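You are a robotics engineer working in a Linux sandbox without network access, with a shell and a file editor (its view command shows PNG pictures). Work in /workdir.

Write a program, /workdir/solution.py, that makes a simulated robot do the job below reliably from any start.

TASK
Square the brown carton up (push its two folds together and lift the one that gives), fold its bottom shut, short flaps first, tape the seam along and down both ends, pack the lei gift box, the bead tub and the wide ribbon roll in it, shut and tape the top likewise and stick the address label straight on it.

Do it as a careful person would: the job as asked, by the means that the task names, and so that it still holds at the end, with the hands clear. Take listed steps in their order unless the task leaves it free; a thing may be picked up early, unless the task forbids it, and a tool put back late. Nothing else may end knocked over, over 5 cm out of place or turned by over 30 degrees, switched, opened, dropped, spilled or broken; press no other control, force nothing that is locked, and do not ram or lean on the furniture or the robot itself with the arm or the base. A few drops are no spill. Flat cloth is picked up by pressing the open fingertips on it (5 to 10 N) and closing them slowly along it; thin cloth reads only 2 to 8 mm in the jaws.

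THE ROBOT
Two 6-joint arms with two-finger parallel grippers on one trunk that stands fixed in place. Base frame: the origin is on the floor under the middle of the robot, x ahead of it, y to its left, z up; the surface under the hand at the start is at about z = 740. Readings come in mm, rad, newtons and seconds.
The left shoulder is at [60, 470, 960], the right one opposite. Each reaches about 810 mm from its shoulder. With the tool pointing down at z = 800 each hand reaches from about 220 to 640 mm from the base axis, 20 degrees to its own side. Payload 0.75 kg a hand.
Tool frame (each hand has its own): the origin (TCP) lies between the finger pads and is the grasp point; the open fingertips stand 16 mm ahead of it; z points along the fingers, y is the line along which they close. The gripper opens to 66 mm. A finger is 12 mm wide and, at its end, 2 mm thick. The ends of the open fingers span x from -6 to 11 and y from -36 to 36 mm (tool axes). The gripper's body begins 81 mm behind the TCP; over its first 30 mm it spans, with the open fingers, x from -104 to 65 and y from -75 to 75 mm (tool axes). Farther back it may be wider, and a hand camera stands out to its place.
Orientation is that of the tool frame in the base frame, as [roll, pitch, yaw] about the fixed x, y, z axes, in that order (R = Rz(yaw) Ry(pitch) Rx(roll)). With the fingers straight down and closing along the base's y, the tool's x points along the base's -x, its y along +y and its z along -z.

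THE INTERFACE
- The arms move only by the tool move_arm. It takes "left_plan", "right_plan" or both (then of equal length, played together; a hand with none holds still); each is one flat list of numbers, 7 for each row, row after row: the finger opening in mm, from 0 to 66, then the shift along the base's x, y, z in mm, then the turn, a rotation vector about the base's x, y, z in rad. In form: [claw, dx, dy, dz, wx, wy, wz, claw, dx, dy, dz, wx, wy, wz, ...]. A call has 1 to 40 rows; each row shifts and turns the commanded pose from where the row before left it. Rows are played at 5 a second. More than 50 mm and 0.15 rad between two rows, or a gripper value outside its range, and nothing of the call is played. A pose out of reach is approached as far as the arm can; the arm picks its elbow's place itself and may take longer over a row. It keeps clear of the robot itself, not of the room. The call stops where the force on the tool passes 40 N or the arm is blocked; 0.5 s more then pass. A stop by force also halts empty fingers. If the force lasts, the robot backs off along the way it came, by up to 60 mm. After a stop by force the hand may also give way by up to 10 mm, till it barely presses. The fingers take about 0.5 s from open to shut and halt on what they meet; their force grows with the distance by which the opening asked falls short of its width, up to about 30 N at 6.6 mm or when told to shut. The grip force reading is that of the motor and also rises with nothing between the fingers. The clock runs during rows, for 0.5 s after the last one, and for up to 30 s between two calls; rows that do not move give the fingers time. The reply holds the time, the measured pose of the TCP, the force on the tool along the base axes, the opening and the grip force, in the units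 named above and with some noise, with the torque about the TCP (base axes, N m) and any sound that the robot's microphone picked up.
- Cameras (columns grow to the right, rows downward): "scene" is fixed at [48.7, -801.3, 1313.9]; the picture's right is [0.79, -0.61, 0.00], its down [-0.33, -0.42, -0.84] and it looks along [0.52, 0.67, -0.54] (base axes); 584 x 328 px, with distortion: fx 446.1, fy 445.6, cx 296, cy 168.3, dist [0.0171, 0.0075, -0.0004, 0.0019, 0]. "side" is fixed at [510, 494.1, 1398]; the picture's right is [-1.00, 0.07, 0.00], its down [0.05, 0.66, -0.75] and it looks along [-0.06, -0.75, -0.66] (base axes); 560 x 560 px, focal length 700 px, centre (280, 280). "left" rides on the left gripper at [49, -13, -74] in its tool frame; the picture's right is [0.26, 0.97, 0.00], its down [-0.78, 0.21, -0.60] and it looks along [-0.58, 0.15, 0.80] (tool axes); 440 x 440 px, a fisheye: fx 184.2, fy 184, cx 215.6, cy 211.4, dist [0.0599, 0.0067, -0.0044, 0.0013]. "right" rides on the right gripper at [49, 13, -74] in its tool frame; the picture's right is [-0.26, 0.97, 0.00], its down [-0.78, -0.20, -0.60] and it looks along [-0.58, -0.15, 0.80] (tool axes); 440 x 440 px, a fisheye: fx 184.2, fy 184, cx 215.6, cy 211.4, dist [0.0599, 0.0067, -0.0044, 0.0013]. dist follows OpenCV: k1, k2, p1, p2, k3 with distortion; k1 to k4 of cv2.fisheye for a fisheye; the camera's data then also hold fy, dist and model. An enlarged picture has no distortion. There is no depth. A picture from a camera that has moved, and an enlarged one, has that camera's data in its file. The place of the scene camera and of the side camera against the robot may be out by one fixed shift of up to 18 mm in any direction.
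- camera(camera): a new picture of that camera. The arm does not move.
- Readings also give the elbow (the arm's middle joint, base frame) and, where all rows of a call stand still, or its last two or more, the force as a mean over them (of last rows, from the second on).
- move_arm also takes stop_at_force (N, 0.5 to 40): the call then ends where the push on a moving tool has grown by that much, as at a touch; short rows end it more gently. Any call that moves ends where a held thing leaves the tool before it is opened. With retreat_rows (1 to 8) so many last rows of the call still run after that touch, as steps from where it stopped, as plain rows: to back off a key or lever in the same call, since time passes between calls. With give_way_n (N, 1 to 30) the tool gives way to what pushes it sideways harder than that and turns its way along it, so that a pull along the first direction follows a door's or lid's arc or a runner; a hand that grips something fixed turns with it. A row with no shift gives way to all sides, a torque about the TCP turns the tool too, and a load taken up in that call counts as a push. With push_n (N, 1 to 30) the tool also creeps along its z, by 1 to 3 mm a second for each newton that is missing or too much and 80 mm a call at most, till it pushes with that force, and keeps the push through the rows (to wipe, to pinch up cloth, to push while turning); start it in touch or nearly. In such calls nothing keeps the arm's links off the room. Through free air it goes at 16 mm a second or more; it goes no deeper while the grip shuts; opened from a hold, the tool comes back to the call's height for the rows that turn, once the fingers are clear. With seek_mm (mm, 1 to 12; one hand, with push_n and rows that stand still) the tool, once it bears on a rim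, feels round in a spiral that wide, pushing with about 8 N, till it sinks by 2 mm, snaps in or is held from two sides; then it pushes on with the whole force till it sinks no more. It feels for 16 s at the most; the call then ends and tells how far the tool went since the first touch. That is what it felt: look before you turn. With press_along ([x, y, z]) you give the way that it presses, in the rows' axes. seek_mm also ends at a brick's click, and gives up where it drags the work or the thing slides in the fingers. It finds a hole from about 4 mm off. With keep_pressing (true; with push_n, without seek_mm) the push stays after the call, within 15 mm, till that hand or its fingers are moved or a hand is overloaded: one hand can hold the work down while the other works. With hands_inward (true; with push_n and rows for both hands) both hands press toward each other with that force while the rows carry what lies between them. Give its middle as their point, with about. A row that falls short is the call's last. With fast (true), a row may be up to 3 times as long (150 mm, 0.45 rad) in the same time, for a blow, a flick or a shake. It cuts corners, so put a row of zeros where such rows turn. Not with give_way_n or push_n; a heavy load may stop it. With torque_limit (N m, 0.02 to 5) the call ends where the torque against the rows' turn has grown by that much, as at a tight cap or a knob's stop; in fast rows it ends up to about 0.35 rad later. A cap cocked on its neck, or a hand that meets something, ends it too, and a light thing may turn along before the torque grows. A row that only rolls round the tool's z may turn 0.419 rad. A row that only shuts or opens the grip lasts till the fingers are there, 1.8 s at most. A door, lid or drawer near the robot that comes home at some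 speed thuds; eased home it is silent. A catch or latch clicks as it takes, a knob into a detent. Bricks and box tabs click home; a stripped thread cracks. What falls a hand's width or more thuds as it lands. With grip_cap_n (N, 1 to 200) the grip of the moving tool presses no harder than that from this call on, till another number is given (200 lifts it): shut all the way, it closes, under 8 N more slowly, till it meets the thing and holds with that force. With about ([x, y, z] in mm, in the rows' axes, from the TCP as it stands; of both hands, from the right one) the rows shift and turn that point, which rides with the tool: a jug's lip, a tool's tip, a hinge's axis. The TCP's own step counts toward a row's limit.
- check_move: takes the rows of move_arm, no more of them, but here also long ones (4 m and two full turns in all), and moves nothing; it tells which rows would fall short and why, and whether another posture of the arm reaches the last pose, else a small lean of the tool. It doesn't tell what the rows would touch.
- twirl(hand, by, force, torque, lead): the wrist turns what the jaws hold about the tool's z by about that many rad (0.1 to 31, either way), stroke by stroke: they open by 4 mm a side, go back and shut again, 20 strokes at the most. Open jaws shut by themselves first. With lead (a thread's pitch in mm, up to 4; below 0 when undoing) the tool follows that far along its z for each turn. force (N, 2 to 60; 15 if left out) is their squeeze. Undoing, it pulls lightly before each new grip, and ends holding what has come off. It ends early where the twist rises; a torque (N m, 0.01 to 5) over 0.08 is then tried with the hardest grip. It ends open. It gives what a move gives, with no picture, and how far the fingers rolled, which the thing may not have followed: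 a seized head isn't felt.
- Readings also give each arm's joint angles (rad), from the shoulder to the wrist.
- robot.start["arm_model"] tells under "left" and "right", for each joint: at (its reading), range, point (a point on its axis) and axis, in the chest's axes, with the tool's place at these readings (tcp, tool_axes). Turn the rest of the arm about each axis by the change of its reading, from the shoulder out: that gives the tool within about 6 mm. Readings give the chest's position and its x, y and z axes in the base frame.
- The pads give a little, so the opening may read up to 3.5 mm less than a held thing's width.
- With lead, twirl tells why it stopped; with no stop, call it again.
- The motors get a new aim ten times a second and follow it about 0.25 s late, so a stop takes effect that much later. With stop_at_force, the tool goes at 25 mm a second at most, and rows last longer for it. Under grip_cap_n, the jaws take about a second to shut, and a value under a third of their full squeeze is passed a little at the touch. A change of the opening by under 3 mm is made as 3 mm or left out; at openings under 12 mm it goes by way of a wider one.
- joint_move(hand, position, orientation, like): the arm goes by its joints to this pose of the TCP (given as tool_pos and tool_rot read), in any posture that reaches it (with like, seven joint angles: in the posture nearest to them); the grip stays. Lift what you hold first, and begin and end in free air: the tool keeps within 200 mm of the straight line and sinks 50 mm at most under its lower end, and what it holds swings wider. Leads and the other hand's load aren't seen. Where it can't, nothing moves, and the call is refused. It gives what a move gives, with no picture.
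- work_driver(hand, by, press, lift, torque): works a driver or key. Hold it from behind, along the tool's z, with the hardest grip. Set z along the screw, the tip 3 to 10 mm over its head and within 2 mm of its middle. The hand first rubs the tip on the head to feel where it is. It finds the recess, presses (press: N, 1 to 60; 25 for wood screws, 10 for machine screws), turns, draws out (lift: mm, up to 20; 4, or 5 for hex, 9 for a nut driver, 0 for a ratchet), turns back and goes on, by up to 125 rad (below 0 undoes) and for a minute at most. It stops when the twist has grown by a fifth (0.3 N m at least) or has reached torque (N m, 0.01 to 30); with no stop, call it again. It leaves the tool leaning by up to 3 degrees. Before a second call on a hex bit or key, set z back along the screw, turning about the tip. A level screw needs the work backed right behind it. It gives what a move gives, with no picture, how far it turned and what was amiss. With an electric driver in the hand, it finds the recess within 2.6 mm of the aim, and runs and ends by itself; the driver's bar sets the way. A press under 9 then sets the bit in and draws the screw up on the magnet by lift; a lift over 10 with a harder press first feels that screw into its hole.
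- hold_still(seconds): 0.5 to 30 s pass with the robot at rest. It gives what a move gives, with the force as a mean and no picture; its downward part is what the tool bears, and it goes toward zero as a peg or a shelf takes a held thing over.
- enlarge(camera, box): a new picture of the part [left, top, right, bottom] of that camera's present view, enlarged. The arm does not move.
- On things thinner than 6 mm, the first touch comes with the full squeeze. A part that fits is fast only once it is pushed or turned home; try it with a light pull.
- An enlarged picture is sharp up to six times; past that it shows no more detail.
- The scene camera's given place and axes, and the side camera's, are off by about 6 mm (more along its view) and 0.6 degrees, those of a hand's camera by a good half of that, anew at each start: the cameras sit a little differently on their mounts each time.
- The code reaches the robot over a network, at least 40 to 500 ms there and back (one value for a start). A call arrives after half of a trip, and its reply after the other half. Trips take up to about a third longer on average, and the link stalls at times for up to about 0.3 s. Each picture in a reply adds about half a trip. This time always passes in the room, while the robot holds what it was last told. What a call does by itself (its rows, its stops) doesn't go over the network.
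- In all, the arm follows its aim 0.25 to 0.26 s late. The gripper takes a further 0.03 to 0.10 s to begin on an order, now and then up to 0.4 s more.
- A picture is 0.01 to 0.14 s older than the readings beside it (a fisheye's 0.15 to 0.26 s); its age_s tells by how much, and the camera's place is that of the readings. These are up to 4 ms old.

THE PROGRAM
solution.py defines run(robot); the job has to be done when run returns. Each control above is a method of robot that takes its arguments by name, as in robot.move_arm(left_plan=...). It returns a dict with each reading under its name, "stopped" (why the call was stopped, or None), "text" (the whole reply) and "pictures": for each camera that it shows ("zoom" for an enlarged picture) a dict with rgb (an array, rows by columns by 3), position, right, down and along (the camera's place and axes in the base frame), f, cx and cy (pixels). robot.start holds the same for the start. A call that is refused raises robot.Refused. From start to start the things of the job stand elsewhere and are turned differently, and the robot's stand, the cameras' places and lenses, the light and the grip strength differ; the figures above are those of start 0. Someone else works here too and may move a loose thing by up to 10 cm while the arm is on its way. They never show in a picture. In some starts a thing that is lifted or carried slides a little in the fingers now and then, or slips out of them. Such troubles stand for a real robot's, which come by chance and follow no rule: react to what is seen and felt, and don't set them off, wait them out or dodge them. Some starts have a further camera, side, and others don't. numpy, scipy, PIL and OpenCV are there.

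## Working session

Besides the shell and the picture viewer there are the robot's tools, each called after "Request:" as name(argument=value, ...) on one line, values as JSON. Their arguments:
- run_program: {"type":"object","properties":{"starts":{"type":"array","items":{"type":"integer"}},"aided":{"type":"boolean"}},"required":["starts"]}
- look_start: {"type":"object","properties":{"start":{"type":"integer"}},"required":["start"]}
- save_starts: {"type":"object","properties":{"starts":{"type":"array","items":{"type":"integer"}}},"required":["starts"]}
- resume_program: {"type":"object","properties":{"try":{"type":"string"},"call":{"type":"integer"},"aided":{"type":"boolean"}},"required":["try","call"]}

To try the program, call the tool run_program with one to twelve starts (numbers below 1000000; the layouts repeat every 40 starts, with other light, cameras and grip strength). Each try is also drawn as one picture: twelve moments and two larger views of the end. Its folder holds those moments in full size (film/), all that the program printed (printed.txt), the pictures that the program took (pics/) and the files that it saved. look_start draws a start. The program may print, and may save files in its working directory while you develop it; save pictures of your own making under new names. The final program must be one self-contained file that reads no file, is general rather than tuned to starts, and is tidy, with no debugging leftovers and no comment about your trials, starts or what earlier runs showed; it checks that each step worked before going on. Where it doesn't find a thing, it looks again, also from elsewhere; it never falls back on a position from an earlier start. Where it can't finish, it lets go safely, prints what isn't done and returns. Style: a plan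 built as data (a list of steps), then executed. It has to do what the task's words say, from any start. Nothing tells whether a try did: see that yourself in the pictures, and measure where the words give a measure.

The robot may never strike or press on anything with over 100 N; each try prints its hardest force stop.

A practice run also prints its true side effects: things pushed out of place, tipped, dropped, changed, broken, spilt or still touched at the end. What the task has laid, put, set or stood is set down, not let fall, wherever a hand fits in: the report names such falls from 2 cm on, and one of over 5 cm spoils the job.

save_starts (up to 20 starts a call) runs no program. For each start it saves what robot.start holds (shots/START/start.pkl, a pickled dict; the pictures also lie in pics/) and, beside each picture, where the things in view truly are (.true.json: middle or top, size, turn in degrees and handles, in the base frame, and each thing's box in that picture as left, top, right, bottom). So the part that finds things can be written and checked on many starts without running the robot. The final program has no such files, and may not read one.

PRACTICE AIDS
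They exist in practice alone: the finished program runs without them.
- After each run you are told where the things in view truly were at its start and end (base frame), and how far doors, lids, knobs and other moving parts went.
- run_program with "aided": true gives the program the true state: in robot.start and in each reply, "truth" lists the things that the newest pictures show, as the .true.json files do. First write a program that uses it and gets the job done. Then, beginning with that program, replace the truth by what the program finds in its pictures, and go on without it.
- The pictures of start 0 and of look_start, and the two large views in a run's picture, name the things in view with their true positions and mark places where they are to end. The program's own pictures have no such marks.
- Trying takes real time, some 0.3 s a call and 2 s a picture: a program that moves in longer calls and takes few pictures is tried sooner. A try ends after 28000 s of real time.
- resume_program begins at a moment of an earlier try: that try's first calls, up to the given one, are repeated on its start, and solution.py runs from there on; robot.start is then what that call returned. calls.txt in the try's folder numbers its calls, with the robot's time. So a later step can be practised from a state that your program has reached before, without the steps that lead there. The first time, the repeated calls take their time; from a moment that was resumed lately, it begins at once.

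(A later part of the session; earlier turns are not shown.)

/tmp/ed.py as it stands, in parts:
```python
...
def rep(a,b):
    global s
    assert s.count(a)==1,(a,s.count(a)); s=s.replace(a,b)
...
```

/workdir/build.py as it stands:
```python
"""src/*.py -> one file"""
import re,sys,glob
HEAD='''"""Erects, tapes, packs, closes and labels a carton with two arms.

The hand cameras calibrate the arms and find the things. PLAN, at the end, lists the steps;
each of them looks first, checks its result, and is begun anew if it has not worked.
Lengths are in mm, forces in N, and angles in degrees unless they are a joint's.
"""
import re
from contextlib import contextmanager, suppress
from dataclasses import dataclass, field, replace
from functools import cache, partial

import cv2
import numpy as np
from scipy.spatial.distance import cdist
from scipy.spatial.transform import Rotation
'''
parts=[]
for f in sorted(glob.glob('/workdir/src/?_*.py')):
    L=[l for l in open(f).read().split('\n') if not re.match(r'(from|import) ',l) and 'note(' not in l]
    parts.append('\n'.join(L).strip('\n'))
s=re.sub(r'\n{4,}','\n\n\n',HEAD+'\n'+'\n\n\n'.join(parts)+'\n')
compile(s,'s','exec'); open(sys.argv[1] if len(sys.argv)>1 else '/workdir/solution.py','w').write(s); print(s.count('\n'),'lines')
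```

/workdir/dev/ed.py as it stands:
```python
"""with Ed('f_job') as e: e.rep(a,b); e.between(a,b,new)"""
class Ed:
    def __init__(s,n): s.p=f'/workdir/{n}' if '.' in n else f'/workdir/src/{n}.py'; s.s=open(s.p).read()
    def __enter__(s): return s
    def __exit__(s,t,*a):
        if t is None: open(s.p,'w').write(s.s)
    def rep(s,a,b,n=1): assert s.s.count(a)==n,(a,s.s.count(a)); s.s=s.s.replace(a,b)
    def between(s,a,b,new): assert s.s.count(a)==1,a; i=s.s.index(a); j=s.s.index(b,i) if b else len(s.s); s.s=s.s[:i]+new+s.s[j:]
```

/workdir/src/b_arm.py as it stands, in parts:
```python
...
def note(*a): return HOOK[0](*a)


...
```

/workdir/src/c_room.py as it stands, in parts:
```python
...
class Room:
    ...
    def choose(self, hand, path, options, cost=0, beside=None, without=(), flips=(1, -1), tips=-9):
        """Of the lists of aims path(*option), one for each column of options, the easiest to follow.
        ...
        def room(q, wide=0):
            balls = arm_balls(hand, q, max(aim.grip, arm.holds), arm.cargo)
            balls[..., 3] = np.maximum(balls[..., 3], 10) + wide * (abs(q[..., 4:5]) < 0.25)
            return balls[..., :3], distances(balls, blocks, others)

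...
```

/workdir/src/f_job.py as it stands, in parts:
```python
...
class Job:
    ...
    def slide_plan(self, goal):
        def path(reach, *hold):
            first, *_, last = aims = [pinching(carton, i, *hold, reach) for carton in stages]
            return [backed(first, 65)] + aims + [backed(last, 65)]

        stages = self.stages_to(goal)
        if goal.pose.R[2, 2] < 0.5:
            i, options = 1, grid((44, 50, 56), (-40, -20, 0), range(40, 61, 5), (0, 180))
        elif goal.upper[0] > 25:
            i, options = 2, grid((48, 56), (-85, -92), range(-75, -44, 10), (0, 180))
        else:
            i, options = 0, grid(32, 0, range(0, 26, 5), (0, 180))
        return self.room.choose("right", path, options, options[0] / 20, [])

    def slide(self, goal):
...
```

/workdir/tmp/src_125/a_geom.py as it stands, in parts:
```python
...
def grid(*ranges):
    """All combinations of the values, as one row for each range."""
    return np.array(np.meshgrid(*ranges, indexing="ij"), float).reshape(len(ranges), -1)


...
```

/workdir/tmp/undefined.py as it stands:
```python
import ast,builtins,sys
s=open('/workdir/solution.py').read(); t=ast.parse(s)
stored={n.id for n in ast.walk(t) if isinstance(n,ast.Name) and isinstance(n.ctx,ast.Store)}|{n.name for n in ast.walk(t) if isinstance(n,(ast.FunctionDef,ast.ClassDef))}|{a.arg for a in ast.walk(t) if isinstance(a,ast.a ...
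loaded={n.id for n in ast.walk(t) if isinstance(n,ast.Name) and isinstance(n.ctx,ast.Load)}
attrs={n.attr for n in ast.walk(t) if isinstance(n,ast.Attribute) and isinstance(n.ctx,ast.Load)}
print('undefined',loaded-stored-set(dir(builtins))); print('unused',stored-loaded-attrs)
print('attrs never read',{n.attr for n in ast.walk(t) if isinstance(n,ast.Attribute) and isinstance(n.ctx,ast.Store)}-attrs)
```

```bash
cd /workdir; sed -n 520,1040p src/f_job.py
```

```text
    def stand_on_end(self):
        self.eyes.find_carton()
        if self.carton.pose.R[2, 2] < 0.5:
            self.bring(TURNING_SPOTS, self.turning_plan)
            self.carry(WORK_SPOTS, length((WORK_SPOTS.T - WORK_SPOT) / WORK_LEEWAY), self.short_flaps_plan)
            self.eyes.find_carton()

    def turn_over(self):
        for _ in range(2):
            self.eyes.find_carton()
            if self.carton.upper == SHUT:
                self.bring(TURNING_SPOTS, self.turning_plan)
                cost = length((TURNING_SPOTS.T - (*self.carton.pose.p[:2], self.carton.pose.yaw)) / (250, 250, 80))
                self.carry(TURNING_SPOTS, cost, lambda carton: carton.pose.R[2, 2] < -0.5 or self.turning_plan(carton))
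        self.eyes.find_carton()

    # ------------------------------------------------------------ folding the flaps

    def short_flaps_plan(self, carton):
        """How the hands push the short flaps in together, their level pads keeping the limp tube square,
        and how each then straddles an end wall and pinches its flap so far down that it springs back to level."""
        def straddling(i, tilt, roll):
            R, aims = lean(bearing(carton.wall(i).R[:, 1]), tilt, roll), []
            for angle, grip, force in CREASING:
                at = carton.flap(i, angle)(0, -CARD / 2, 43)
                aims.append(Aim(placed(points(TIP[0], np.sign(roll) * grip / 2, TIP[2]), at, R), grip, -force * UP,
                                folded(carton, [i], angle + 6)))
            return aims

        stages = [(0, 52, 0, 18), (0, 52, 0, 0)] + [(a, 52, min(4, a / 8), 0) for a in np.linspace(14, 82, 6)]
        options, choose = grid(0, 0, 0, (92, 86, 80, 74), (80, 72, 64), (0, 180)), self.room.choose
        return [{hand: choose(hand, partial(on_flap, carton, i, stages, 56), options, abs(options[3] - 86) / 60, [])
                 for hand, i in SHORT_FLAP.items()},
                {hand: choose(hand, partial(straddling, i), grid((24, 27, 30), (-90, 90)), 0, [])
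                 for hand, i in SHORT_FLAP.items()}]

    def fold_short_flaps(self):
        arms = self.arms
        for step, (speed, rows, rest) in enumerate([(45, 15, 48), (35, 30, 92)]):
            paths = self.ready(self.short_flaps_plan)[step]
            if min(self.carton.upper[1::2]) > rest - 12:
                continue
            self.approach(**each(paths, lambda path: path[0]))
            arms.move(**each(paths, lambda path: path[1:5]), speed=speed)
            note("lag", *[length(arm.pose(TIP) - arm.aim.pose(TIP)) for arm in arms.arm.values()])
            if step == 0 and max(length(arm.pose(TIP) - arm.aim.pose(TIP)) for arm in arms.arm.values()) > 26:
                self.let_go(**each(paths, lambda path: path[0]))
                self.spread_flaps(min(self.carton.upper[2] / KEPT, -22))
                raise Trouble("the short flaps were caught on a long one")
            arms.move(**each(paths, lambda path: path[5:]), speed=speed, wait=rows)
            note("see")
            arms.move(**each(paths, lambda path: [moved(aim, 0) for aim in path[-2::-1]]), speed=60)
            self.room.carton = folded(self.carton, (1, 3), rest)
        self.check_flaps((1, 3), 80)

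    def bending_plan(self, hand, angle, carton, beside=()):
        """How a hand pinches its long flap, bends it to an angle, and lets it spring back."""
        def path(reach, *hold):
            first, *bent, last = (pinching(folded(carton, [i], each), i, *hold, reach)
                                  for each in (*np.linspace(carton.upper[i], angle, 8), KEPT * angle))
            return [backed(first, 65), first] + [replace(aim, grip=10) for aim in bent] + [last, backed(last, 70)]

        i = LONG_FLAP[hand]
        if hand == "right":
            options = grid(36, -10, range(0, 26, 5), (0, 180))
        else:
            options = grid((52, 58), (60, 70, 80), range(25, 86 if carton.upper[3] > 60 else 46, 5), (0, 180))
        return self.room.choose(hand, path, options, options[2] / 100, list(beside))

    def bend(self, **paths):
        arms = self.arms
        self.park(*(hand for hand in HANDS if hand not in paths))
        self.approach(**each(paths, lambda path: path[0]))
        arms.move(**each(paths, lambda path: path[1]), speed=70)
        for hand in paths:
            self.pinch(hand)
        arms.move(**each(paths, lambda path: [replace(aim, grip=0, push=-5 * UP) for aim in path[1:-2]]),
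                  speed=40, turn=25, wait=20)
        note("see")
        arms.move(**each(paths, lambda path: [moved(path[-2], 0, 0)] + path[-2:-1] * 4 + path[-1:]), speed=80)

    def spreading_plan(self, angle, carton):
        right = self.bending_plan("right", -24, carton)
        return dict(right=right, left=self.bending_plan("left", angle, carton, right))

    def spread_flaps(self, angle):
        """Bend the near long flap out a little and the far one by an angle, so that their twists cancel."""
        self.bend(**self.ready(partial(self.spreading_plan, angle)))
        self.room.carton = folded(folded(self.carton, [0], -12), [2], KEPT * angle)
        self.check_flaps([2], -90, KEPT * angle + 14)

    def fold_far_flap(self):
        """The far long flap is pinched, since a push would slide or tip the carton."""
        self.bend(left=self.ready(partial(self.bending_plan, "left", 72), self.near_flap_plan, self.taping_plan))
        self.room.carton = folded(self.carton, [2], KEPT * 72)
        self.check_flaps([2], 30)

    def near_flap_plan(self, carton):
        """How the left hand shuts the far flap, rolled so that it leaves the right room to shut the near one."""
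        room, first = self.room, min(carton.upper[0], 20)
        far = [(40, 50, 0, 18)] + [(a, 50, (a - 40) / 10, 0) for a in range(40, 91, 10)] + [(90, 50, 18, 0)]
        near = [(first, *stage) for stage in ((40, 0, 20), (5, 0, 1), (10, 0, 6), (64, 0, 6), (64, 1, 0))]
        near += [(a, 64 - a / 6, 3.5, 0) for a in np.linspace(first + 15, 90, 6)]
        lefts = grid(-45, range(0, 76, 15), (45, 60, 75), (30, GRIPPING), (30, 35, GRIPPING), range(0, 360, 20))
        rights = grid((-45, -30), 0, 0, range(20, 80, 10), range(0, 70, 10), 0)
        for _ in range(4):
            left = None
            with room.trying():
                left = room.choose("left", partial(on_flap, carton, 2, far, 0), lefts, (lefts[1] + lefts[4]) / 300, [])
                lefts = lefts[:, lefts[5] != room.chosen[5]]
                shutting = partial(on_flap, left[-1].carton, 0, near, 60)
                return left, room.choose("right", shutting, rights, rights[0] / 200, left[-1:])
            if not left:
                break
        raise Trouble("the hands have no room on the long flaps")

    def fold_near_flap(self):
        """The right hand backs the carton while the left presses the far flap shut, and then folds the near one."""
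        arms, (left, (over, backing, *right)) = self.arms, self.ready(self.near_flap_plan, self.taping_plan)
        self.approach(left=left[0], right=over)
        arms.move(right=backing, speed=45)
        arms.move(left=left[1:], right=[replace(backing, push=-aim.push * (1, 1, 0)) for aim in left[1:]], speed=45)
        note("lag", length(arms["left"].pose(TIP) - left[-1].pose(TIP)))
        if length(arms["left"].pose(TIP) - left[-1].pose(TIP)) > 24:
            raise Trouble("the far flap has not shut")
        arms.move(right=right, left=[replace(left[-1], push=left[-1].push - aim.push * (1, 1, 0)) for aim in right],
                  speed=45, wait=20)
        note("see")
        self.let_go(left=moved(left[-1], self.carton.pose.way(-20, 5, 80)),
                    right=moved(right[-1], self.carton.pose.way(0, -15, 75)))
        self.room.carton = folded(self.carton, (0, 2), 52)
        self.check_flaps([0], 30)

    # ------------------------------------------------------------ packing

    def holding(self, item, at, heading, tilt, offset, roll, carton=None):
        """Aims over and round an item that stands at a place, with its length along a heading."""
        grasp = placed(vec(2, 0, 6), points(offset, 0, item.size[2] / 2 - 9), lean(0, tilt, roll))
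        aim = Aim(Frame(at, rot_z(heading)) @ grasp, 66, carton=carton)
        return [moved(aim, 60 * UP), aim]

    def transfer_plan(self, hand, name, item, goal, tilts, offsets, carton=None):
        """The heading, tilt, offset and roll with which a hand can take an item and set it at a goal."""
        def path(heading, *hold):
            return (self.holding(item, item.pose.p, heading, *hold, carton)
                    + self.holding(item, goal.p, goal.yaw, *hold, carton))

        options = grid(item.pose.yaw + np.arange(0, 360, 15 if item.round else 180), tilts, offsets, (0, 180))
        self.room.choose(hand, path, options, abs(options[1]) / 200 + abs(options[2]) / 100, [], (name,), [1])
        return self.room.chosen

    def transfer(self, hand, name, goal, plan, height):
        """Take an item and let it down from a height to a goal."""
        room, arms, arm, (heading, *hold) = self.room, self.arms, self.arms[hand], plan

        def set_down(pose, height):
            place = self.holding(item, pose.p, pose.yaw, *hold)[1]
            room.travel(**{hand: moved(place, height * UP, 0)})
            if height > 100:
                self.check_carton(self.eyes.look_at(self.carton.pose.p, 380, [OTHER[hand]]))
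            arms.settle(hand)
            arms.move(**{hand: moved(place, 26 * UP, 0)}, speed=80)
            arms.settle(hand)
            arms.move(**{hand: moved(place, 0, 0)}, speed=30)
            note("see")
            if arm.has_lost_it() or length(arm.pose.p - place.pose.p) > 12:
                raise Trouble(f"the {name} has not come to its place")
            arm.empty()
            self.put_back = None
            self.eyes.put(name, pose)
            arms.move(**{hand: [place] * 4 + [moved(place, height * UP)]})

        item = room.things[name][0]
        room.travel(**{hand: self.holding(item, item.pose.p, heading, *hold)[0]})
        item = replace(item, pose=self.eyes.confirm(name, hand))
        heading += 0 if item.round else wrap(item.pose.yaw - heading, 180)
        over, grasp = self.holding(item, item.pose.p, heading, *hold)
        arms.move(**{hand: moved(grasp, 30 * UP)}, speed=80)
        arms.settle(hand)
        arms.move(**{hand: grasp}, speed=50)
        if abs(arms.squeeze(hand, 8) - item.size[1]) > 6:
            arms.move(**{hand: [grasp] * 4 + [over]})
            raise Trouble(f"the {name} is not in the fingers")
        arm.cargo, arm.holds = wrapping(item, grasp.pose.inverse() @ item.pose) + (0, 0, 0, 6), item.size[1]
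        self.taken, self.put_back = name, partial(set_down, Frame(item.pose.p, rot_z(heading)), 60)
        del room.things[name]
        arms.move(**{hand: moved(over, 0, 0)}, speed=80)
        set_down(goal, height)

    def packing_plan(self, name, item, carton):
        self.room.allow(distances(wrapping(item, item.pose, (60, 120)), carton.blocks()).min() - 8, name)
        return self.transfer_plan("right", name, item, carton.pose @ PACKED[name], range(-24, 17, 4),
                                  0 if item.round else range(0, 21, 4), carton)

    def passing_plan(self, name, carton):
        """The spot where the left hand sets an item down for the right, and how; None if that is not needed."""
        def passing(i):
            if i is None:
                self.packing_plan(name, item, carton)
                return None
            spot = Frame(spots.p[i], spots.R[i])
            room.bear(2, name)
            room.allow(free[i] - 10, name)
            self.packing_plan(name, replace(item, pose=spot), carton)
            return spot, self.transfer_plan("left", name, item, spot, range(0, 31, 10), 0, carton)

        room, item = self.room, self.room.things[name][0]
        x, y, yaw = grid(range(280, 461, 20), range(-120, 101, 20), -60 if item.round else range(-180, -29, 15))
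        spots = Frame(points(x, y, TABLE_Z + item.size[2] / 2), rot_z(yaw))
        balls = wrapping(item, spots, (0, 60, 120))
        free = np.minimum(distances(balls, room.blocks(carton, (name, "table"))),
                          self.eyes.on_table(balls[..., :3]) - 37).min(0)
        far = np.max([length(spots.p - shoulder) for shoulder in SHOULDER.values()], 0)
        merit = np.minimum(free, 50) - far - abs(yaw + 90) / 3
        candidates = [i for i in np.argsort(-merit) if free[i] > 2 and far[i] < 660]
        return room.easiest(passing, [None, *candidates[:8], *candidates[8:40:4]], name)

    def pack(self, name):
        inside = lambda: np.all(abs(self.carton.pose.inverse()(self.eyes.poses[name].p))[:2] < (END, SIDE))
        if name not in self.room.things:
            with suppress(Trouble):
                self.eyes.seek(name)
            if inside():
                return self.room.things.pop(name, None)
        self.set_upright(name)
        if passing := self.ready(partial(self.passing_plan, name)):
            self.park("right")
            self.transfer("left", name, *passing, 60)
        plan = self.packing_plan(name, self.room.things[name][0], self.carton)
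        self.park("left")
        self.transfer("right", name, self.carton.pose @ PACKED[name], plan, 172 - PACKED[name].p[2])
        del self.room.things[name]

    # ------------------------------------------------------------ taping

    def gun_plan(self, grips, *guns):
        """Aims over the gun's handle, and round it as the gun goes through some poses."""
        def path(along, *way):
            grasps = [Aim(gun @ Frame(GUN_GRIP + points(along, 0, 0), lean(*way)), 60) for gun in guns]
            return [moved(grasps[0], 65 * UP)] + grasps

        return self.room.choose("right", path, grips, abs(grips.T) @ (0.01, 0.2, 0.02, 0.002), None, ("gun",), [1])

    def grip_gun(self, force, grips, *later):
        """Shut the right hand on the gun's handle; gives the aims that have it there and in some later poses."""
        self.room.travel(right=self.gun_plan(grips, self.eyes.poses["gun"], *later)[0])
        grips, gun = grips[:, grips[3] == self.room.chosen[3]], self.eyes.confirm("gun", "right")
        for back in (0, 5, 10):   # too wide a grip has a finger on the gun's side plate
            _, *grasps = self.gun_plan((grips.T - (back, 0, 0, 0)).T, gun, *later)
            self.arms.move(right=[Aim(grip=60)] * (4 if back else 0) + [moved(grasps[0], 40 * UP)], speed=60)
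            self.arms.settle("right")
            self.arms.move(right=grasps[0], speed=60)
            if (width := self.arms.squeeze("right", force)) < HANDLE_WIDTH + 2.7:
                break
        if abs(width - HANDLE_WIDTH) > 8:
            raise Trouble("the gun's handle is not in the fingers")
        note("width", self.arms["right"].width)
        return [moved(grasp, 0, 0) for grasp in grasps]

    def release_gun(self, gun):
        here = Aim(self.arms["right"].aim.pose, 60)
        self.eyes.put("gun", gun)
        self.arms.move(right=[here] * 4 + [moved(here, 70 * UP)])

    def room_for_gun(self, gun, blocks=None):
        blocks = blocks or self.room.blocks(without=("gun", "table"))
        return distances(np.c_[gun(GUN_BALLS[:, :3]), GUN_BALLS[:, 3]], blocks).min()

    def gun_way(self, start, goal):
        """As much of the gun's way over the table to a goal as the room and the wrist allow in one go."""
        for shift, turn in sorted(grid((0, 0.5, 1), (0, 0.3, 0.6, 1)).T, key=sum)[:0:-1]:
            way = [Frame(start.toward(goal, done * shift).p, start.toward(goal, done * turn).R)
                   for done in np.linspace(0.2, 1, 5)]
            if min(map(self.room_for_gun, way)) > min(self.room_for_gun(start), self.room_for_gun(goal), 5) - 8:
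                with self.room.trying():
                    self.gun_plan(SLIDING_GRIPS, start, *way)
                    return way
        raise Trouble("the gun has no room")

    def shift_gun(self, goal, within=12):
        for _ in range(6):
            start = self.set_upright("gun")
            if length(start.p - goal.p) < within and abs(wrap(start.yaw - goal.yaw)) < 10:
                return
            self.park("left")
            way = self.gun_way(start, goal)
            grasps = self.grip_gun(200, SLIDING_GRIPS, *way)
            self.arms.move(right=[moved(aim, 3 * UP) for aim in grasps], speed=60, turn=25)
            self.arms.settle("right", within=3)
            self.release_gun(way[-1])
            self.eyes.confirm("gun", "right")
        raise Trouble("the gun does not slide")

    def clear_gun(self):
        """Slide the gun to the right as far as there is room, so that a hand fits beside the carton."""
        x, home, z = self.gun_home.p
        places = [Frame((max(x, 420), y, z)) for y in range(-680, int(home) - 25, 20)]
        self.gun_place = next((place for place in places if self.room_for_gun(place) > 30), self.gun_home)
        self.shift_gun(self.gun_place)

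    def restore_gun(self):
        """Slide the gun back to where it was found, or as near to that as the carton lets it."""
        places = [self.gun_home.shifted((0, -aside, 0)) for aside in range(0, 36, 5)]
        free = (place for place in places if self.room_for_gun(place, self.carton.blocks()) > 5)
        self.shift_gun(next(free, places[-1]))

    def take_gun(self):
        """Lift the gun with a light grip, so that it swivels nose down till its handle rests on the hand."""
        grasp, = self.grip_gun(12, TAPING_GRIPS)
        self.taken, self.put_back = "gun", partial(self.lay_gun_down, self.eyes.poses["gun"], grasp)
        del self.room.things["gun"]
        self.hold_gun(GUN_HELD)
        self.arms.move(right=moved(grasp, 190 * UP), speed=70, wait=2)
        self.arms.squeeze("right")
        self.gun_hanging = self.eyes.gun_in_hand(GUN_HELD)
        self.hold_gun(self.gun_hanging)

    def hold_gun(self, in_hand):
        right, self.gun_in_hand = self.arms["right"], in_hand
        right.contact, right.load, right.load_at = in_hand(ROLLER), GUN_WEIGHT, in_hand(GUN_ROLL)
        right.cargo, right.holds = np.column_stack([in_hand(GUN_BALLS[:, :3]), GUN_BALLS[:, 3]]), HANDLE_WIDTH

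    def lay_gun_down(self, gun, grasp):
        """Let the gun down nose first, so that it swivels back to level in the fingers."""
        self.room.travel(right=moved(grasp, 190 * UP))
        self.arms.move(right=moved(grasp, 30 * UP), speed=70)
        self.arms["right"].empty()
        self.put_back = None
        self.arms.move(right=grasp, speed=30)
        self.release_gun(gun)

    def stroke(self, carton, legs, before=TAPE_ON):
        """The aims that have the roller over the seam, with the handle slanting the way that it goes,
        though less than asked where the arm would be stretched or come near the robot's stand.
        The hand keeps its attitude if the gun swivels aside. Once the roller grips the card,
        the hand also returns to its own line, which swivels the gun back."""
        hanging, roller, box = self.gun_hanging, self.gun_in_hand(ROLLER), carton.pose
        nose_down = np.degrees(np.arctan2(hanging.R[2, 0], hanging.R[0, 0]))
        upright = np.array([[0, -1, 0], [0, 0, 1], [-1, 0, 0]]) @ rot_y(nose_down)
        swivel = upright[1] * (upright[1] @ (roller - hanging(ROLLER)))
        aims, less, self.slant_lost = [], np.arange(0, 25, 2), 0
        for (x, z, slant, push), (*_, earlier) in zip(legs, [before] + legs):
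            at, rolling = (x, 0, z) + self.felt + self.lead, length(vec(push, earlier)).min() > 4
            poses, i = box @ placed(roller - rolling * swivel, at, rot_y(np.sign(slant) * less - slant) @ upright), 0
            if abs(slant) > 45:
                q, spare = posture("right", poses)
                ease = np.minimum(spare - 28, 200 * (JOINT_RANGE[1, 1] + self.arms["right"].offset[1] - q[:, 1]) - 12)
                room = distances(arm_balls("right", q, HANDLE_WIDTH), PLATFORM[:1]).min(1)
                i = np.minimum(ease, room).clip(max=0).argmax()
            self.slant_lost = max(self.slant_lost, less[i] * (1 if slant > 0 else 2.5))
            aims.append(Aim(Frame(poses.p[i], poses.R[i]), 0, box.way(push[0], 0, push[1])))
        return aims

    def taping_plan(self, carton):
        """Make sure that the gun can run over a carton, and give the left hand's holds."""
        self.gun_hanging, self.felt, self.lead = GUN_HELD, TRACK, np.zeros(3)
        self.rolled = TAPE_ON
        self.hold_gun(GUN_HELD)
        try:
            aims = self.stroke(carton, [TAPE_ON] + [legs[-1] for legs in TAPE_START + TAPE_TOP + TAPE_END] + [TAPE_OFF])
            self.room.allow(12 - self.slant_lost * 1.2, "gun")
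            self.room.choose("right", lambda _: aims, grid(0), 0, [], ("carton", "gun"), [1])
            return [self.press_top(carton, *part) for part in TAPE_RUN]
        finally:
            self.arms["right"].empty()

    def roll(self, strokes, hold):
        """Follow strokes of the roller. What it misses along a push tells where the carton is; what it misses
        where it is free to go is made up for by aiming beyond. A stroke that has left the seam is made again."""
        def lifted(x, z, slant, push):
            return (*(x, z) - 6 * unit(push), slant, FREE)

        right, box = self.arms["right"], self.carton.pose.inverse()
        for stroke in strokes:
            x, z, _, push = end = stroke[-1]
            pressed = np.abs((push[0], 0, push[1])) > 4
            again = [lifted(*end), lifted(*self.rolled[:3], push), self.rolled, end] if pressed.any() else [end]
            for legs in [stroke] + [again] * 3:
                aims = self.stroke(self.carton, legs, self.rolled)
                self.arms.move(right=aims, left=[countering(hold, aim) for aim in aims], speed=55, turn=28, wait=1)
                self.hold_gun(self.eyes.gun_in_hand(self.gun_in_hand))
                miss = (x, 0, z) + self.felt - box(right.pose(right.contact))
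                note("roll", vec(x, z), miss, self.lead, self.felt)
                if length(right.contact - self.gun_hanging(ROLLER)) > (50 if x > -END else 85):
                    raise Trouble("the gun has slid in the fingers")
                if length(miss * pressed) > 16 or length(right.aim.pose.p - right.pose.p) > 40:
                    raise Trouble("the roller is not on the carton")
                lag = box.way(right.aim.pose(right.contact) - right.pose(right.contact))
                self.lead = np.clip(self.lead + 0.7 * (lag - self.lead) * ~pressed, -14, 14)
                self.felt = self.felt - miss * pressed * (1, 0, 0.5)
                if abs(miss[1]) < 7 and (pressed.any() or length(miss) < 7):
                    break
            self.rolled = end

    def press_top(self, carton, grip, places, strokes):
        """Left-hand aims over and on the carton's top, as near its middle as the gun's strokes allow."""
        box, beside = carton.pose, self.stroke(carton, sum(strokes, []))

        def path(x, y, heading, tilt, roll):
            aim = Aim(touching(box(x, y, TOP), lean(box.yaw + heading, tilt, roll), -UP), grip, -18 * UP,
                      replace(carton, upper=SHUT))
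            return [moved(aim, 65 * UP if grip else 38 * UP)] + [countering(aim, stroke) for stroke in beside]

        options = grid(range(-85, -24, 10), places, range(-20, 21, 10) if grip else range(-75, 1, 15),
                       range(20, GRIPPING + 1, 10), range(0, 360, 180 if grip else 20))
        x, y, heading = options[:3]
        cost = abs(heading) * grip / 6600 + (y - x) / 100
        return self.room.choose("left", path, options, cost, [beside[0]] + beside)[:2]

    def tape(self):
        """Run tape up one end, along the seam and down the other, while the left hand holds the carton."""
        self.shift_gun(self.gun_place, 30)
        if self.carton.upper == SHUT and self.eyes.sees_tape():
            return
        holds = self.ready(self.taping_plan)
        self.take_gun()
        self.room.travel(right=self.stroke(self.carton, [TAPE_ON])[0])
        for (grip, _, strokes), (over, on) in zip(TAPE_RUN, holds):
            self.approach(left=over)
            self.arms.move(left=[replace(on, push=on.push * grip / 200), on], speed=50)
            self.room.carton = on.carton
            self.roll(strokes, on)
            note("see")
            self.let_go(left=over)
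        self.park("left")
        self.arms.move(right=self.stroke(self.carton, [TAPE_OFF]), speed=55, turn=28)
        self.put_back()
        if not self.eyes.sees_tape():
            raise Trouble("the tape has a gap")

    # ------------------------------------------------------------ labelling

    def label_plan(self, carton):
        """How the left hand draws the label off by the end that stands out, and takes it aside to uncover the feeder;
        and how it swings it down about its other end."""
        def pinch(frame, grip, way):
            return Aim(frame @ placed(TIP, vec(LABEL[0] / 2 - LABEL_FREE, 0, 0), lean(*way)), grip, carton=carton)

        def taking(*way):
            stages = (-48, 40, 66), (-43, 8, 26), (4 * min(self.room.failures, 2), 0, 26), (-15, 2, 0), (-110, 50, 0)
            *aims, off = (pinch(self.eyes.poses["label"] @ Frame((x, 0, z)), grip, way) for x, z, grip in stages)
            return aims + [off, moved(off, off.pose.way(-55, 0, 0) + 60 * UP)]

        def laying(tilt):
            droop = np.radians(84 - 0.7 * tilt)
            stages = [(LABEL_FREE * (1 - np.cos(part * droop)), LABEL_FREE * np.sin(part * droop) + gap, 0)
                      for part, gap in ((1, 40), (1, 10), (0.85, 0), (0.45, 0), (0, 7))]
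            stages += [(0, 7, 10), (-12, 8, 10), (-40, 14, 10), (-70, 60, 10)]
            return [pinch(carton.pose @ LABELLED @ Frame(points(x, 0, z)), grip, (turn, tilt, roll))
                    for x, z, grip in stages]

        ways, tilts = grid(range(-35, 36, 5), range(55, 71, 3), (90, -90)), grid(range(43, 68, 3))
        take = self.room.choose("left", taking, ways, (abs(ways[0]) + abs(ways[1] - 64)) / 12, [], ("label",))
        turn, _, roll = self.room.chosen
        return take, self.room.choose("left", laying, tilts, abs(tilts[0] - 64) / 12, [])

    def take_label(self):
        arms, left = self.arms, self.arms["left"]
        if left.holds:
            return
        self.room.travel(right=PARKED["right"], left=self.ready(self.label_plan)[0][0])
        self.eyes.confirm("label", "left")
        (over, before, pinch, *away), self.label_way = self.label_plan(self.carton)
        self.room.travel(left=over)
        for aim, speed in ((before, 80), (pinch, 40)):
            arms.move(left=aim, speed=speed)
            arms.settle("left")
        light = self.eyes.feeder_light(*self.eyes.snap("left"))
        arms.squeeze("left")
        arms.move(left=away, speed=40)
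        hanging = left.aim.pose(TIP) + self.eyes.poses["label"].way((35, 65), 0, (-15, -50))
        left.cargo, left.holds = np.c_[left.aim.pose.inverse()(hanging), (35, 35)], 0.1
        if not self.eyes.sees_bare_feeder(light):
            left.empty()
            raise Trouble("the label is still on its backing")

    def lay_label(self):
        """Lay the label on free end first; the right hand holds it down while the left lets go."""
        arms = self.arms
        if not arms["left"].holds:
            return
        views = self.eyes.look_at(self.carton.pose.p, 340, ["right"], self.room.failures)
        if self.room.failures:
            self.eyes.place_carton(views)
        self.check_carton(views)
        way = [replace(aim, pose=self.carton.pose @ aim.carton.pose.inverse() @ aim.pose) for aim in self.label_way]
        self.room.travel(right=PARKED["right"], left=way[0])
        arms.move(left=way[1])
        arms.settle("left")
        arms.move(left=way[2:5], speed=30, wait=1)
        note("see")
        over, *pressing, off = self.dabbing_plan(0)
        self.room.travel(right=over)
        arms.move(right=pressing[:-1], speed=50)
        arms["left"].empty()
        arms.move(left=way[5:6] * 5 + way[6:], speed=30)
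        arms.move(right=[pressing[-1], off], speed=50)

    def dabbing_plan(self, *places):
        def path(tilt, roll):
            aims = [Aim(self.carton.pose @ LABELLED @ touching(vec(x, 0, 0), lean(180, tilt, roll), -UP), 44, -6 * UP)
                    for x in places]
            dabs = [[moved(aim, 15 * UP), moved(aim, 0), aim, aim, aim, moved(aim, 15 * UP)] for aim in aims]
            return [moved(aims[0], 40 * UP), *sum(dabs, []), moved(aims[-1], 40 * UP)]

        return self.room.choose("right", path, grid((10, 20, 30), (0, 180)))

    def press_label(self):
        over, *dabs = self.dabbing_plan(45, 20, -22, -46)
        self.room.travel(right=over)
        self.arms.move(right=dabs, speed=50)
        self.park("left")
        if not self.eyes.sees_label(self.carton.pose @ LABELLED):
            raise Trouble("the label does not lie straight")
```

```bash
cd /workdir; cat src/g_plan.py; cat tmp/t44.py; cat dry.sh
```

```text
from f_job import *

# ---------------------------------------------------------------- the plan

TRIES = 8
PLAN = [
    ("find the things", Job.survey),
    ("make room beside the carton", Job.clear_gun),
    ("square the carton up", Job.square),
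    ("stand it bottom up", Job.stand_on_end),
    ("fold the bottom's short flaps", Job.fold_short_flaps),
    ("fold the bottom's far long flap", Job.fold_far_flap),
    ("fold the bottom's near long flap", Job.fold_near_flap),
    ("tape the bottom", Job.tape),
    ("turn the carton over", Job.turn_over),
    ("bend the long flaps out of the way", Job.spread_flaps, -88),
    ("pack the lei gift box", Job.pack, "gift box"),
    ("pack the ribbon roll", Job.pack, "ribbon roll"),
    ("pack the bead tub", Job.pack, "bead tub"),
    ("fold the top's short flaps", Job.fold_short_flaps),
    ("fold the top's far long flap", Job.fold_far_flap),
    ("fold the top's near long flap", Job.fold_near_flap),
    ("tape the top", Job.tape),
    ("take the label off its backing", Job.take_label),
    ("lay it on the carton", Job.lay_label),
    ("press it on", Job.press_label),
    ("put the tape gun back", Job.restore_gun),
    ("take the hands away", Job.park, *HANDS),
]


def attempt(job, name, action, *arguments):
    """Try a step till its checks pass; after a failure the hands let go and it begins with a new look."""
    failures = (Trouble, job.arms.robot.Refused)
    for job.room.failures in range(TRIES):
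        try:
            if job.room.failures:
                job.recover()
            action(job, *arguments)
            return True
        except failures as trouble:
            note("trouble", trouble)
            print(f"At {job.arms.time:.0f} s, trying to {name}: {trouble}")
    for finish in (job.recover, partial(job.park, *HANDS)):
        with suppress(*failures):
            finish()
    return False


def run(robot):
    job = Job(robot)
    for number, step in enumerate(PLAN):
        if not attempt(job, *step):
            print("Not done: " + "; ".join(name for name, *_ in PLAN[number:]))
            return
    print(f"Done after {job.arms.time:.0f} s.")
import sys; sys.path.insert(0,'/workdir/dev')
from dry import *
os.chdir('/tmp'); j,r=layout('120_start7'); G.job=j; G.rb=Spy(Mock(r)); j.arms.robot=G.rb; G.spot=True
j.eyes.put('gun',Frame((420,-680,769)))
def test(up,hand,i,options,start,goal=(360,-200,-47)):
    c=replace(j.carton,pose=Frame((400,-200,792),rot_z(-45)),angle=90,upper=up,lower=SHUT); j.room.carton=a=standing(c,*start); b=standing(c,*goal)
    stages=[replace(a,pose=a.pose.toward(b.pose,t)) for t in (0,.5,1)]
    def path(reach,*hold):
        first,*_,last=aims=[pinching(c,i,*hold,reach) for c in stages]
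        return [backed(first,65)]+aims+[backed(last,65)]
    j.room.strain=0
    try: j.room.choose(hand,path,options,options[0]/20,[]); return '%4.1f'%j.room.strain
    except Trouble: return ' x%d '%j.room.margins.argmin()
S=[(321,-264,-14),(474,-198,-17),(330,-170,-20),(450,-280,-20),(450,-130,-75),(320,-280,-75),(470,-250,-75),(320,-150,-75),(400,-110,-20),(380,-300,-15)]
H=(52,92,52,92); P=(-12,0,-53,0); F=(-12,92,43,92)
for name,up,hand,i,o in [('P r0',P,'right',0,grid(32,0,range(0,26,5),(0,180))),('P r0+',P,'right',0,grid(32,(-60,-30,0,30,60),range(-25,46,10),(0,180))),('P r1',P,'right',1,grid(32,0,range(-25,26,10),(0,180))),('P l3',P,'left',3,grid(32,0,range(-25,26,10),(0,180))),
  ('F r0+',F,'right',0,grid(32,(-60,-30,0,30,60),range(-25,46,10),(0,180))),
  ('H r2',H,'right',2,grid((48,56),(-85,-92),range(-75,-44,10),(0,180))),('H r2+',H,'right',2,grid((48,56),(-85,-92),range(-95,-14,10),(0,180))),('H r0',H,'right',0,grid((48,56),(85,92),range(15,96,10),(0,180))),('H l2',H,'left',2,grid((48,56),(85,92),range(15,96,10),(0,180))),('H l0',H,'left',0,grid((48,56),(-85,-92),range(-95,-14,10),(0,180)))]:
    print(name.ljust(6),*[test(up,hand,i,o,s) for s in S])
#!/bin/bash
python3 dev/dry.py "$@" | sed 's/pin -*0.0 -2.0 5 5.0 3.0; //;s/bend [^;]*; //g;s/roll [^;]*; //g;s/spot bring ([^)]*,0) [^;]*; //g' | if [ -z "$TIGHT" ]; then sed 's/tight [^;]*; //g'; else cat; fi | cut -c1-2500
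```

```bash
cd /workdir; cat > tmp/e10.py <<'EOF'
from ed import *
with Ed('f_job') as e:
    e.rep("grid((48, 56), (-85, -92), range(-75, -44, 10), (0, 180))","grid((48, 56), (-85, -92), range(-95, -14, 10), (0, 180))")
    e.rep("""        return self.room.choose("right", path, options, options[0] / 20, [])
""","""        reach, _, tilt, _ = options
        return self.room.choose("right", path, options, (reach + np.maximum(abs(tilt - tilt.mean()), 20)) / 20, [])
""")
EOF
PYTHONPATH=dev python3 tmp/e10.py; (time timeout 550 ./dry.sh 124_start53 124_start70) 2>&1 | cut -c1-900
```

```text
#### 124_start53
[1] width 0; [2] spot bring (435,-260,-68,1) s0.0 1s; spot bring (405,-310,-110,1) s17.6 55s; inside (65,12,7); [3] spot bring (420,-225,-90,1) s3.3 1s; spot carry (370,-140,-62) s1.4 6s; [4] lag 0.0 0.0; lag 0.0 0.0; [5] spot bring (380,-170,-44,1) s1.7 19s; [6] lag 0.0; [7] width 0; cam (322,-85,169) (106,30,0,220); [8] spot bring (360,-200,-70,1) s0.6 3s; spot carry (380,-225,-80) s1.9 3s; spot carry (380,-225,-80) s1.8 1s; [9] spot bring (390,-230,-38,1) s1.4 6s; [10] spot bring (410,-290,-53,1) s3.8 5s; [11] [12] [13] spot bring (380,-140,-62,1) s0.9 3s; lag 0.0 0.0; lag 0.0 0.0; [14] spot bring (410,-160,-47,1) s3.8 21s; [15] lag 0.0; [16] width 0; cam (322,-85,169) (103,30,0,220); [17] spot bring (380,-200,-47,1) s1.5 2s; [18] [19] [20] width 0; [21] END t1303 23:59; 
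#### 124_start70
[1] width 0; [2] spot bring (460,-210,-98,1) s4.0 19s; inside (110,12,7); [3] spot bring (440,-150,-80,1) s0.4 2s; spot carry (380,-150,-62) s1.5 6s; [4] lag 0.0 0.0; lag 0.0 0.0; [5] spot bring (380,-160,-44,1) s3.1 22s; [6] lag 0.0; BAD right (50,-16,141,36,-6,-34) (50,-19,140,70,-4,-68) ['fold_near_flap:650', 'let_go:180']; [7] width 0; cam (322,-85,169) (106,30,0,220); [8] spot bring (380,-175,-70,1) s0.6 4s; spot carry (380,-200,-70) s2.3 2s; spot carry (380,-200,-70) s2.2 2s; [9] spot bring (390,-240,-44,1) s1.7 7s; [10] spot bring (410,-290,-53,1) s7.1 4s; [11] [12] [13] spot bring (390,-170,-56,1) s1.2 4s; lag 0.0 0.0; lag 0.0 0.0; [14] spot bring (390,-160,-47,1) s3.6 39s; [15] lag 0.0; [16] width 0; cam (322,-85,169) (103,30,0,220); [17] [18] [19] [20] width 0; [21] END t1291 23:59; 

real	2m40.152s
user	5m0.959s
sys	0m0.486s
```

```bash
cd /workdir; grep -n "def sees_bare_feeder" -B22 -A50 src/e_eyes.py; grep -n "robot's body" runs/125_start81/*.txt runs/125_start100/*.txt | cut -c1-400
```

```text
389-            return False
390-        box, down, across = self.room.carton.pose, vec(12, 26, 40)[:, None], vec(-15, -9, 9, 15, -46, -38, 38, 46)
391-        seam = box(np.linspace(-102, 102, 14)[:, None], across, TOP)
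392-        gleam = standing_out(left, seam, np.log(left.rgb.sum(-1) + 1) / 5)
393-        taped = np.r_[np.max([standing_out(left, seam), standing_out(right, seam), gleam], 0),
394-                      standing_out(left, box(-END, across, TOP - down)),
395-                      standing_out(right, box(END, across, TOP - down))]
396-        note("tape", 1000 * taped)
397-        return taped.min() > 0.015
398-
399-    def sees_label(self, goal):
400-        """Whether the label lies about straight at a place."""
401-        label = lambda x, y, yaw: [posed(goal @ Frame((x, y, 0), rot_z(yaw)), [solid((*LABEL, 1))])]
402-        values, quality = self.fit(self.look_at(goal.p, 240, ["right"]), "white", label, (1, 1, 0.5))
403-        note("label", values, quality)
404-        return quality > 0.5 and abs(values[2]) < 10
405-
406-    def feeder_light(self, view):
407-        """How bright the place is where the label lies on its feeder."""
408-        places = self.poses["label"](*grid(range(0, 50, 8), range(-24, 25, 8)), 0)
409-        return np.median(view.sample(self.tint(view)[1], places[None]))
410-
411:    def sees_bare_feeder(self, light):
412-        """Whether that place has got darker. The right hand looks too, as the label in the left may hide it."""
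413-        return (self.feeder_light(*self.snap("left")) < 0.8 * light
414-                or self.feeder_light(*self.look_at(self.poses["label"].p, 300, ["right"])) < 0.7 * light)
415-
416-    def gun_in_hand(self, old):
417-        """How the gun sits in the fingers now."""
418-        view, = self.snap("right")
419-        tool = view.pose @ (view.mount @ self.arms["right"].camera_error).inverse()
420-        pose = lambda *v: old @ placed(GUN_GRIP, GUN_GRIP + v[:3], rot(np.radians(v[3:])))
421-        values, quality = self.fit([view], "red", lambda *v: SHAPES["gun"].at(tool @ pose(*v)), np.full(6, 0.4), 3)
422-        note("gun", pose(*values), quality)
423-        if quality < SHAPES["gun"].good:
424-            raise Trouble("the gun is not in the hand")
425-        return pose(*values)
runs/125_start81/printed.txt:5:At 1975 s, trying to fold the top's far long flap: a move ended early: {'left': "row 1 (row 1: the arm would meet the robot's body; short by 9.0 mm and 0.14 rad)"}
runs/125_start100/printed.txt:2:At 1616 s, trying to fold the top's far long flap: a move ended early: {'left': "row 1 (row 1: the arm would meet the robot's body; short by 9.0 mm and 0.157 rad)"}
```

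```bash
cd /workdir; cat runs/125_start81/printed.txt | cut -c1-250; cat runs/125_start100/printed.txt | cut -c1-250; head -5 runs/125_start100/calls.txt | cut -c1-250; awk '{print}' runs/125_start100/calls.txt | grep -n -E " 1(59|60|61|62)[0-9]\.[0-9]" | cut -c1-200 | head -40
```

```text
At 701 s, trying to tape the bottom: the roller is not on the carton
At 1322 s, trying to pack the lei gift box: the carton does not slide
At 1522 s, trying to pack the lei gift box: the carton does not slide
At 1618 s, trying to pack the lei gift box: a move ended early: stopped in row 4 (right hand): the held thing left the tool; the commanded pose is now the measured one
At 1975 s, trying to fold the top's far long flap: a move ended early: {'left': "row 1 (row 1: the arm would meet the robot's body; short by 9.0 mm and 0.14 rad)"}
Done after 2464 s.
At 347 s, trying to square the carton up: the fingertips find no hold on the carton's lower layer
At 1616 s, trying to fold the top's far long flap: a move ended early: {'left': "row 1 (row 1: the arm would meet the robot's body; short by 9.0 mm and 0.157 rad)"}
Done after 2102 s.
1 6.1 s move_arm
2 6.9 s joint_move
3 7.8 s joint_move
4 8.9 s hold_still
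5 9.1 s camera
691:691 1594.4 s move_arm
692:692 1596.7 s move_arm
693:693 1598.4 s joint_move
694:694 1601.7 s move_arm
695:695 1602.5 s move_arm
696:696 1603.4 s move_arm
697:697 1604.5 s hold_still
698:698 1604.7 s camera
699:699 1606.8 s move_arm
700:700 1608.8 s move_arm
701:701 1614.9 s move_arm
702:702 1615.8 s move_arm
703:703 1617.5 s hold_still
704:704 1620.2 s move_arm
705:705 1621.1 s joint_move
706:706 1623.4 s move_arm
707:707 1624.2 s joint_move
708:708 1626.6 s move_arm
709:709 1628.1 s joint_move
```

```bash
cd /workdir; sed -n 95,305p src/b_arm.py
```

```text
        self.hand = hand
        self.offset = np.zeros(6)   # true joint angles less their readings
        self.read(reading)
        self.restart(self.width, sagging=0.6)

    def empty(self):
        self.contact, self.load, self.cargo, self.holds = Arm.contact, Arm.load, Arm.cargo, Arm.holds

    def has_lost_it(self):
        return self.width < self.holds - 8

    def read(self, reading):
        get = lambda name: reading[f"{self.hand}_{name}"]
        self.reading = Frame(get("tool_pos"), Rotation.from_euler("xyz", get("tool_rot")).as_matrix())
        self.force = np.array(reading.get(f"{self.hand}_mean force") or get("force"), float)   # note(
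        self.width = get("width")
        self.joints = np.delete(get("joint angles"), 2) * JOINT_SIGNS[self.hand]

    @property
    def pose(self):
        """Where the tool truly is."""
        true, read = (chain(self.hand, q)[0] for q in (self.joints + self.offset, self.joints))
        return true @ read.inverse() @ self.reading

    def restart(self, grip, sagging=0.0):
        """Take the measured pose as the commanded one, as the robot does after a stop."""
        self.q = self.loaded = self.joints + self.offset
        self.aim = Aim(self.pose, min(grip, 66), flip=np.sign(self.q[4]))
        self.slack, self.trim = np.zeros((2, 6))
        self.guess_command(sagging)

    def guess_command(self, sagging):
        """Take it that the tool hangs below its command by this part of the usual sag."""
        sag = sagging * SAG * own_weight(*chain(self.hand, self.joints + self.offset))
        self.command, self.guessed = chain(self.hand, self.joints - sag)[0] if sagging else self.reading, True

    def rebase(self):
        """Go on from where the tool is, with the command as it is."""
        known = self.command, self.guessed
        self.restart(self.aim.grip)
        self.command, self.guessed = known

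    def pushing(self, q, push):
        """The joint angles that are commanded to push with a force in a posture."""
        tool, places, axes = chain(self.hand, q)
        return q + torques(places, axes, tool(self.contact), push) / STIFFNESS

    def believed(self, q, push):
        """The joint angles that the robot then takes the arm to have, as it keeps it clear of its stand."""
        return self.pushing(q, push) - self.offset - SAG * own_weight(*chain(self.hand, q))

    def order(self, aim):
        """The opening and the pose to command for an aim."""
        self.q, spare = posture(self.hand, aim.pose, aim.flip) if aim.q is None else (aim.q, 0)
        self.aim = replace(aim, flip=np.sign(self.q[4]), q=None)
        if spare < 0:
            raise Trouble(f"a place is out of the {self.hand} arm's reach")
        tool, places, axes = chain(self.hand, self.q)
        weight = own_weight(tool, places, axes)
        load = torques(places, axes, tool(self.load_at), self.load * UP)
        loaded = self.pushing(self.q, aim.push) + self.trim + load / STIFFNESS
        self.slack = np.clip(self.slack + (loaded - self.loaded) / 0.004, -1, 1)
        self.loaded = loaded
        friction = FRICTION + LOAD_FRICTION * np.abs(weight)
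        self.motors = loaded - self.offset - SAG * weight + 0.9 * friction * self.slack
        return 0 if self.holds else aim.grip, chain(self.hand, self.motors)[0]

    def rows(self, orders):
        rows, self.sent = [], [self.command]
        for grip, pose in orders:
            shift, turn = pose.p - self.command.p, rotvec(pose.R @ self.command.R.T)
            shift *= min(1, 49.5 / (length(shift) + 1e-9))
            turn *= min(1, 0.149 / (length(turn) + 1e-9))
            self.command = Frame(self.command.p + shift, rot(turn) @ self.command.R)
            self.sent.append(self.command)
            rows += [float(v) for v in (grip, *shift, *turn)]
        return rows

    def cut_short(self, row, missing):
        """Account for a call that ended so far (mm, with turns taken at the hand's length) before the end of a row."""
        before, after = self.sent[row - 1:row + 1]
        whole = length(after.p - before.p) + HAND * length(rotvec(after.R @ before.R.T))
        self.command, self.guessed = after.toward(before, min(missing / (whole + 1e-6), 1)), True


class Arms:
    """Both arms, moved together through lists of aims."""

    def __init__(self, robot):
        self.robot, self.time = robot, robot.start["time"]
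        self.arm = {hand: Arm(hand, robot.start) for hand in HANDS}

    def __getitem__(self, hand):
        return self.arm[hand]

    def read(self, reply):
        self.time = reply["time"]
        for arm in self.arm.values():
            arm.read(reply)
        return reply

    def move(self, speed=150, turn=35, wait=0, **paths):
        """Play left= and right= aims leg by leg, at so many mm and degrees a second."""
        paths = {h: list(p) if isinstance(p, list) else [p] for h, p in paths.items() if p}
        rows = {hand: [] for hand in paths}
        for leg in range(max(map(len, paths.values()))):
            legs, count = {}, 1
            for hand, path in paths.items():
                old = self[hand].aim
                new = path[leg] if leg < len(path) else old
                new = Aim(new) if isinstance(new, Frame) else new
                new = replace(new, pose=new.pose or old.pose, grip=old.grip if new.grip is None else new.grip)
                angle = np.degrees(length(rotvec(new.pose.R @ old.pose.R.T)))
                seconds = max(length(new.pose.p - old.pose.p) / speed, angle / turn, length(new.push - old.push) / 20)
                legs[hand], count = (old, self[hand].q, new), max(count, int(np.ceil(5 * seconds - 0.05)))
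            for hand, (old, q, new) in legs.items():
                for part in np.arange(1, count + 1) / count:
                    rows[hand].append(self[hand].order(Aim(
                        old.pose.toward(new.pose, part), new.grip, old.push + part * (new.push - old.push),
                        flip=old.flip, q=None if new.q is None else q + part * (new.q - q))))
        for hand in rows:
            rows[hand] += rows[hand][-1:] * wait
        self.play(rows)

    def play(self, orders, **options):
        """Send orders as rows. They go on where a row has fallen only a little short."""
        while any(orders.values()):
            plans = {f"{hand}_plan": self[hand].rows(some[:40]) for hand, some in orders.items()}
            reply = self.read(self.robot.move_arm(**options, **plans))
            done, short = 40, {key.split()[0]: reply[key] for key in reply if "out of reach" in key}
            if reply["stopped"]:
                done = self.after_stop(reply["stopped"], orders)
            elif short:
                done = int(re.search(r"\d+", str(short))[0])
                missing = {hand: shortfall(short.get(hand, "")) for hand in orders}
                note("short", str(short)[:150])
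                for hand in orders:
                    self[hand].cut_short(done, missing[hand])
                if not 0 < max(missing.values()) < 35:
                    raise Trouble(f"a move ended early: {short}")
            orders = {hand: some[done:] for hand, some in orders.items()}

    def after_stop(self, why, orders):
        """The row to go on from, where a hand has only brushed past something or still has what it held."""
        for hand, arm in self.arm.items():
            arm.guess_command(0.9)
            if hand not in orders:
                self.robot.move_arm(**{f"{hand}_plan": arm.rows([arm.order(arm.aim)] * 2)})
        left = re.search(r"row (\d+) \((\w+) hand\): the held thing left", why)
        if left and not self[left[2]].has_lost_it():
            return min(int(left[1]), max(map(len, orders.values())) - 1)
        for hand, some in orders.items():
            self[hand].restart(some[0][0])
        raise Trouble("a move ended early: " + why)

    def swing(self, hand, aims):
        """Go a short way by the joints, as rows hardly can where the wrist is straight."""
        arm, before = self[hand], dict(vars(self[hand]))
        arm.command, arm.guessed = arm.order(aims[-1])[1], False
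        try:
            reply = self.robot.joint_move(hand=hand, position=arm.command.p.tolist(),
                                          orientation=Rotation.from_matrix(arm.command.R).as_euler("xyz").tolist(),
                                          like=np.insert(arm.motors * JOINT_SIGNS[hand], 2, 0).tolist())
        except self.robot.Refused:
            note("refused", hand)
            vars(arm).update(before)
            return self.move(**{hand: aims}, speed=120, turn=20)
        if self.read(reply)["stopped"]:
            arm.restart(arm.aim.grip)
            raise Trouble("a move ended early: " + reply["stopped"])

    def check_place(self, hand):
        """A tool in free air is sent to its aim once more if it stands well off it, or its command is in doubt."""
        arm = self[hand]
        if np.abs(arm.joints + arm.offset - arm.q).max() > 0.3:
            arm.rebase()
            raise Trouble(f"the {hand} arm has not come to its place")
        if arm.guessed or length(arm.pose.p - arm.aim.pose.p) > 28:
            note("astray", hand, arm.pose.p - arm.aim.pose.p, arm.guessed)
            self.swing(hand, [arm.aim])

    def withdraw(self, hand):
        """Ease a hand's push, open it unless it carries something, and draw it back and up within the arm's reach."""
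        arm = self[hand]
        arm.rebase()
        here = Aim(arm.pose, 0 if arm.width < 1.2 else min(arm.width + 25, 66))
        away = here.pose.shifted(30 * UP - here.pose.way(0, 0, 55))
        inward = unit(SHOULDER[hand] - away(0, 0, -HAND)) * max(40 - posture(hand, away)[1], 0)
        q = posture(hand, away.shifted(inward), arm.aim.flip)[0].clip(*(JOINT_RANGE + (0.1, -0.1)).T + arm.offset)
        self.move(**{hand: [here, here, Aim(chain(hand, q)[0], q=q)]}, speed=60)
        self.swing(hand, [arm.aim])

    def rest(self, seconds):
        self.read(self.robot.hold_still(seconds=seconds))

    def squeeze(self, hand, force=200):
        """Shut the fingers with no more than this force."""
        arm = self[hand]
        self.play({hand: [arm.order(replace(arm.aim, grip=0))] * 6}, grip_cap_n=force)
        return arm.width

    def settle(self, *hands, within=1.5, tries=2):
        """Trim the commands until the free-standing tools read as aimed."""
        for _ in range(tries):
            off = [h for h in hands if np.linalg.norm(self[h].pose.p - self[h].aim.pose.p) > within]
            if not off:
                return
            for hand in off:
                arm = self[hand]
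                arm.trim += 0.8 * np.clip(arm.q - posture(hand, arm.pose, arm.aim.flip)[0], -0.03, 0.03)
            self.move(**{hand: self[hand].aim for hand in off})
```

```bash
cd /workdir; python3 build.py; python3 tmp/undefined.py; awk 'length>120' solution.py | wc -l; wc -l solution.py; grep -c "note(" solution.py; cp solution.py tmp/sol_126.py; rm -rf tmp/src_126; cp -r src tmp/src_126
```

```text
2325 lines
undefined {'trouble'}
unused {'__getitem__', '__call__', '__init__', '_', '__matmul__', 'run'}
attrs never read set()
0
2325 solution.py
0
```

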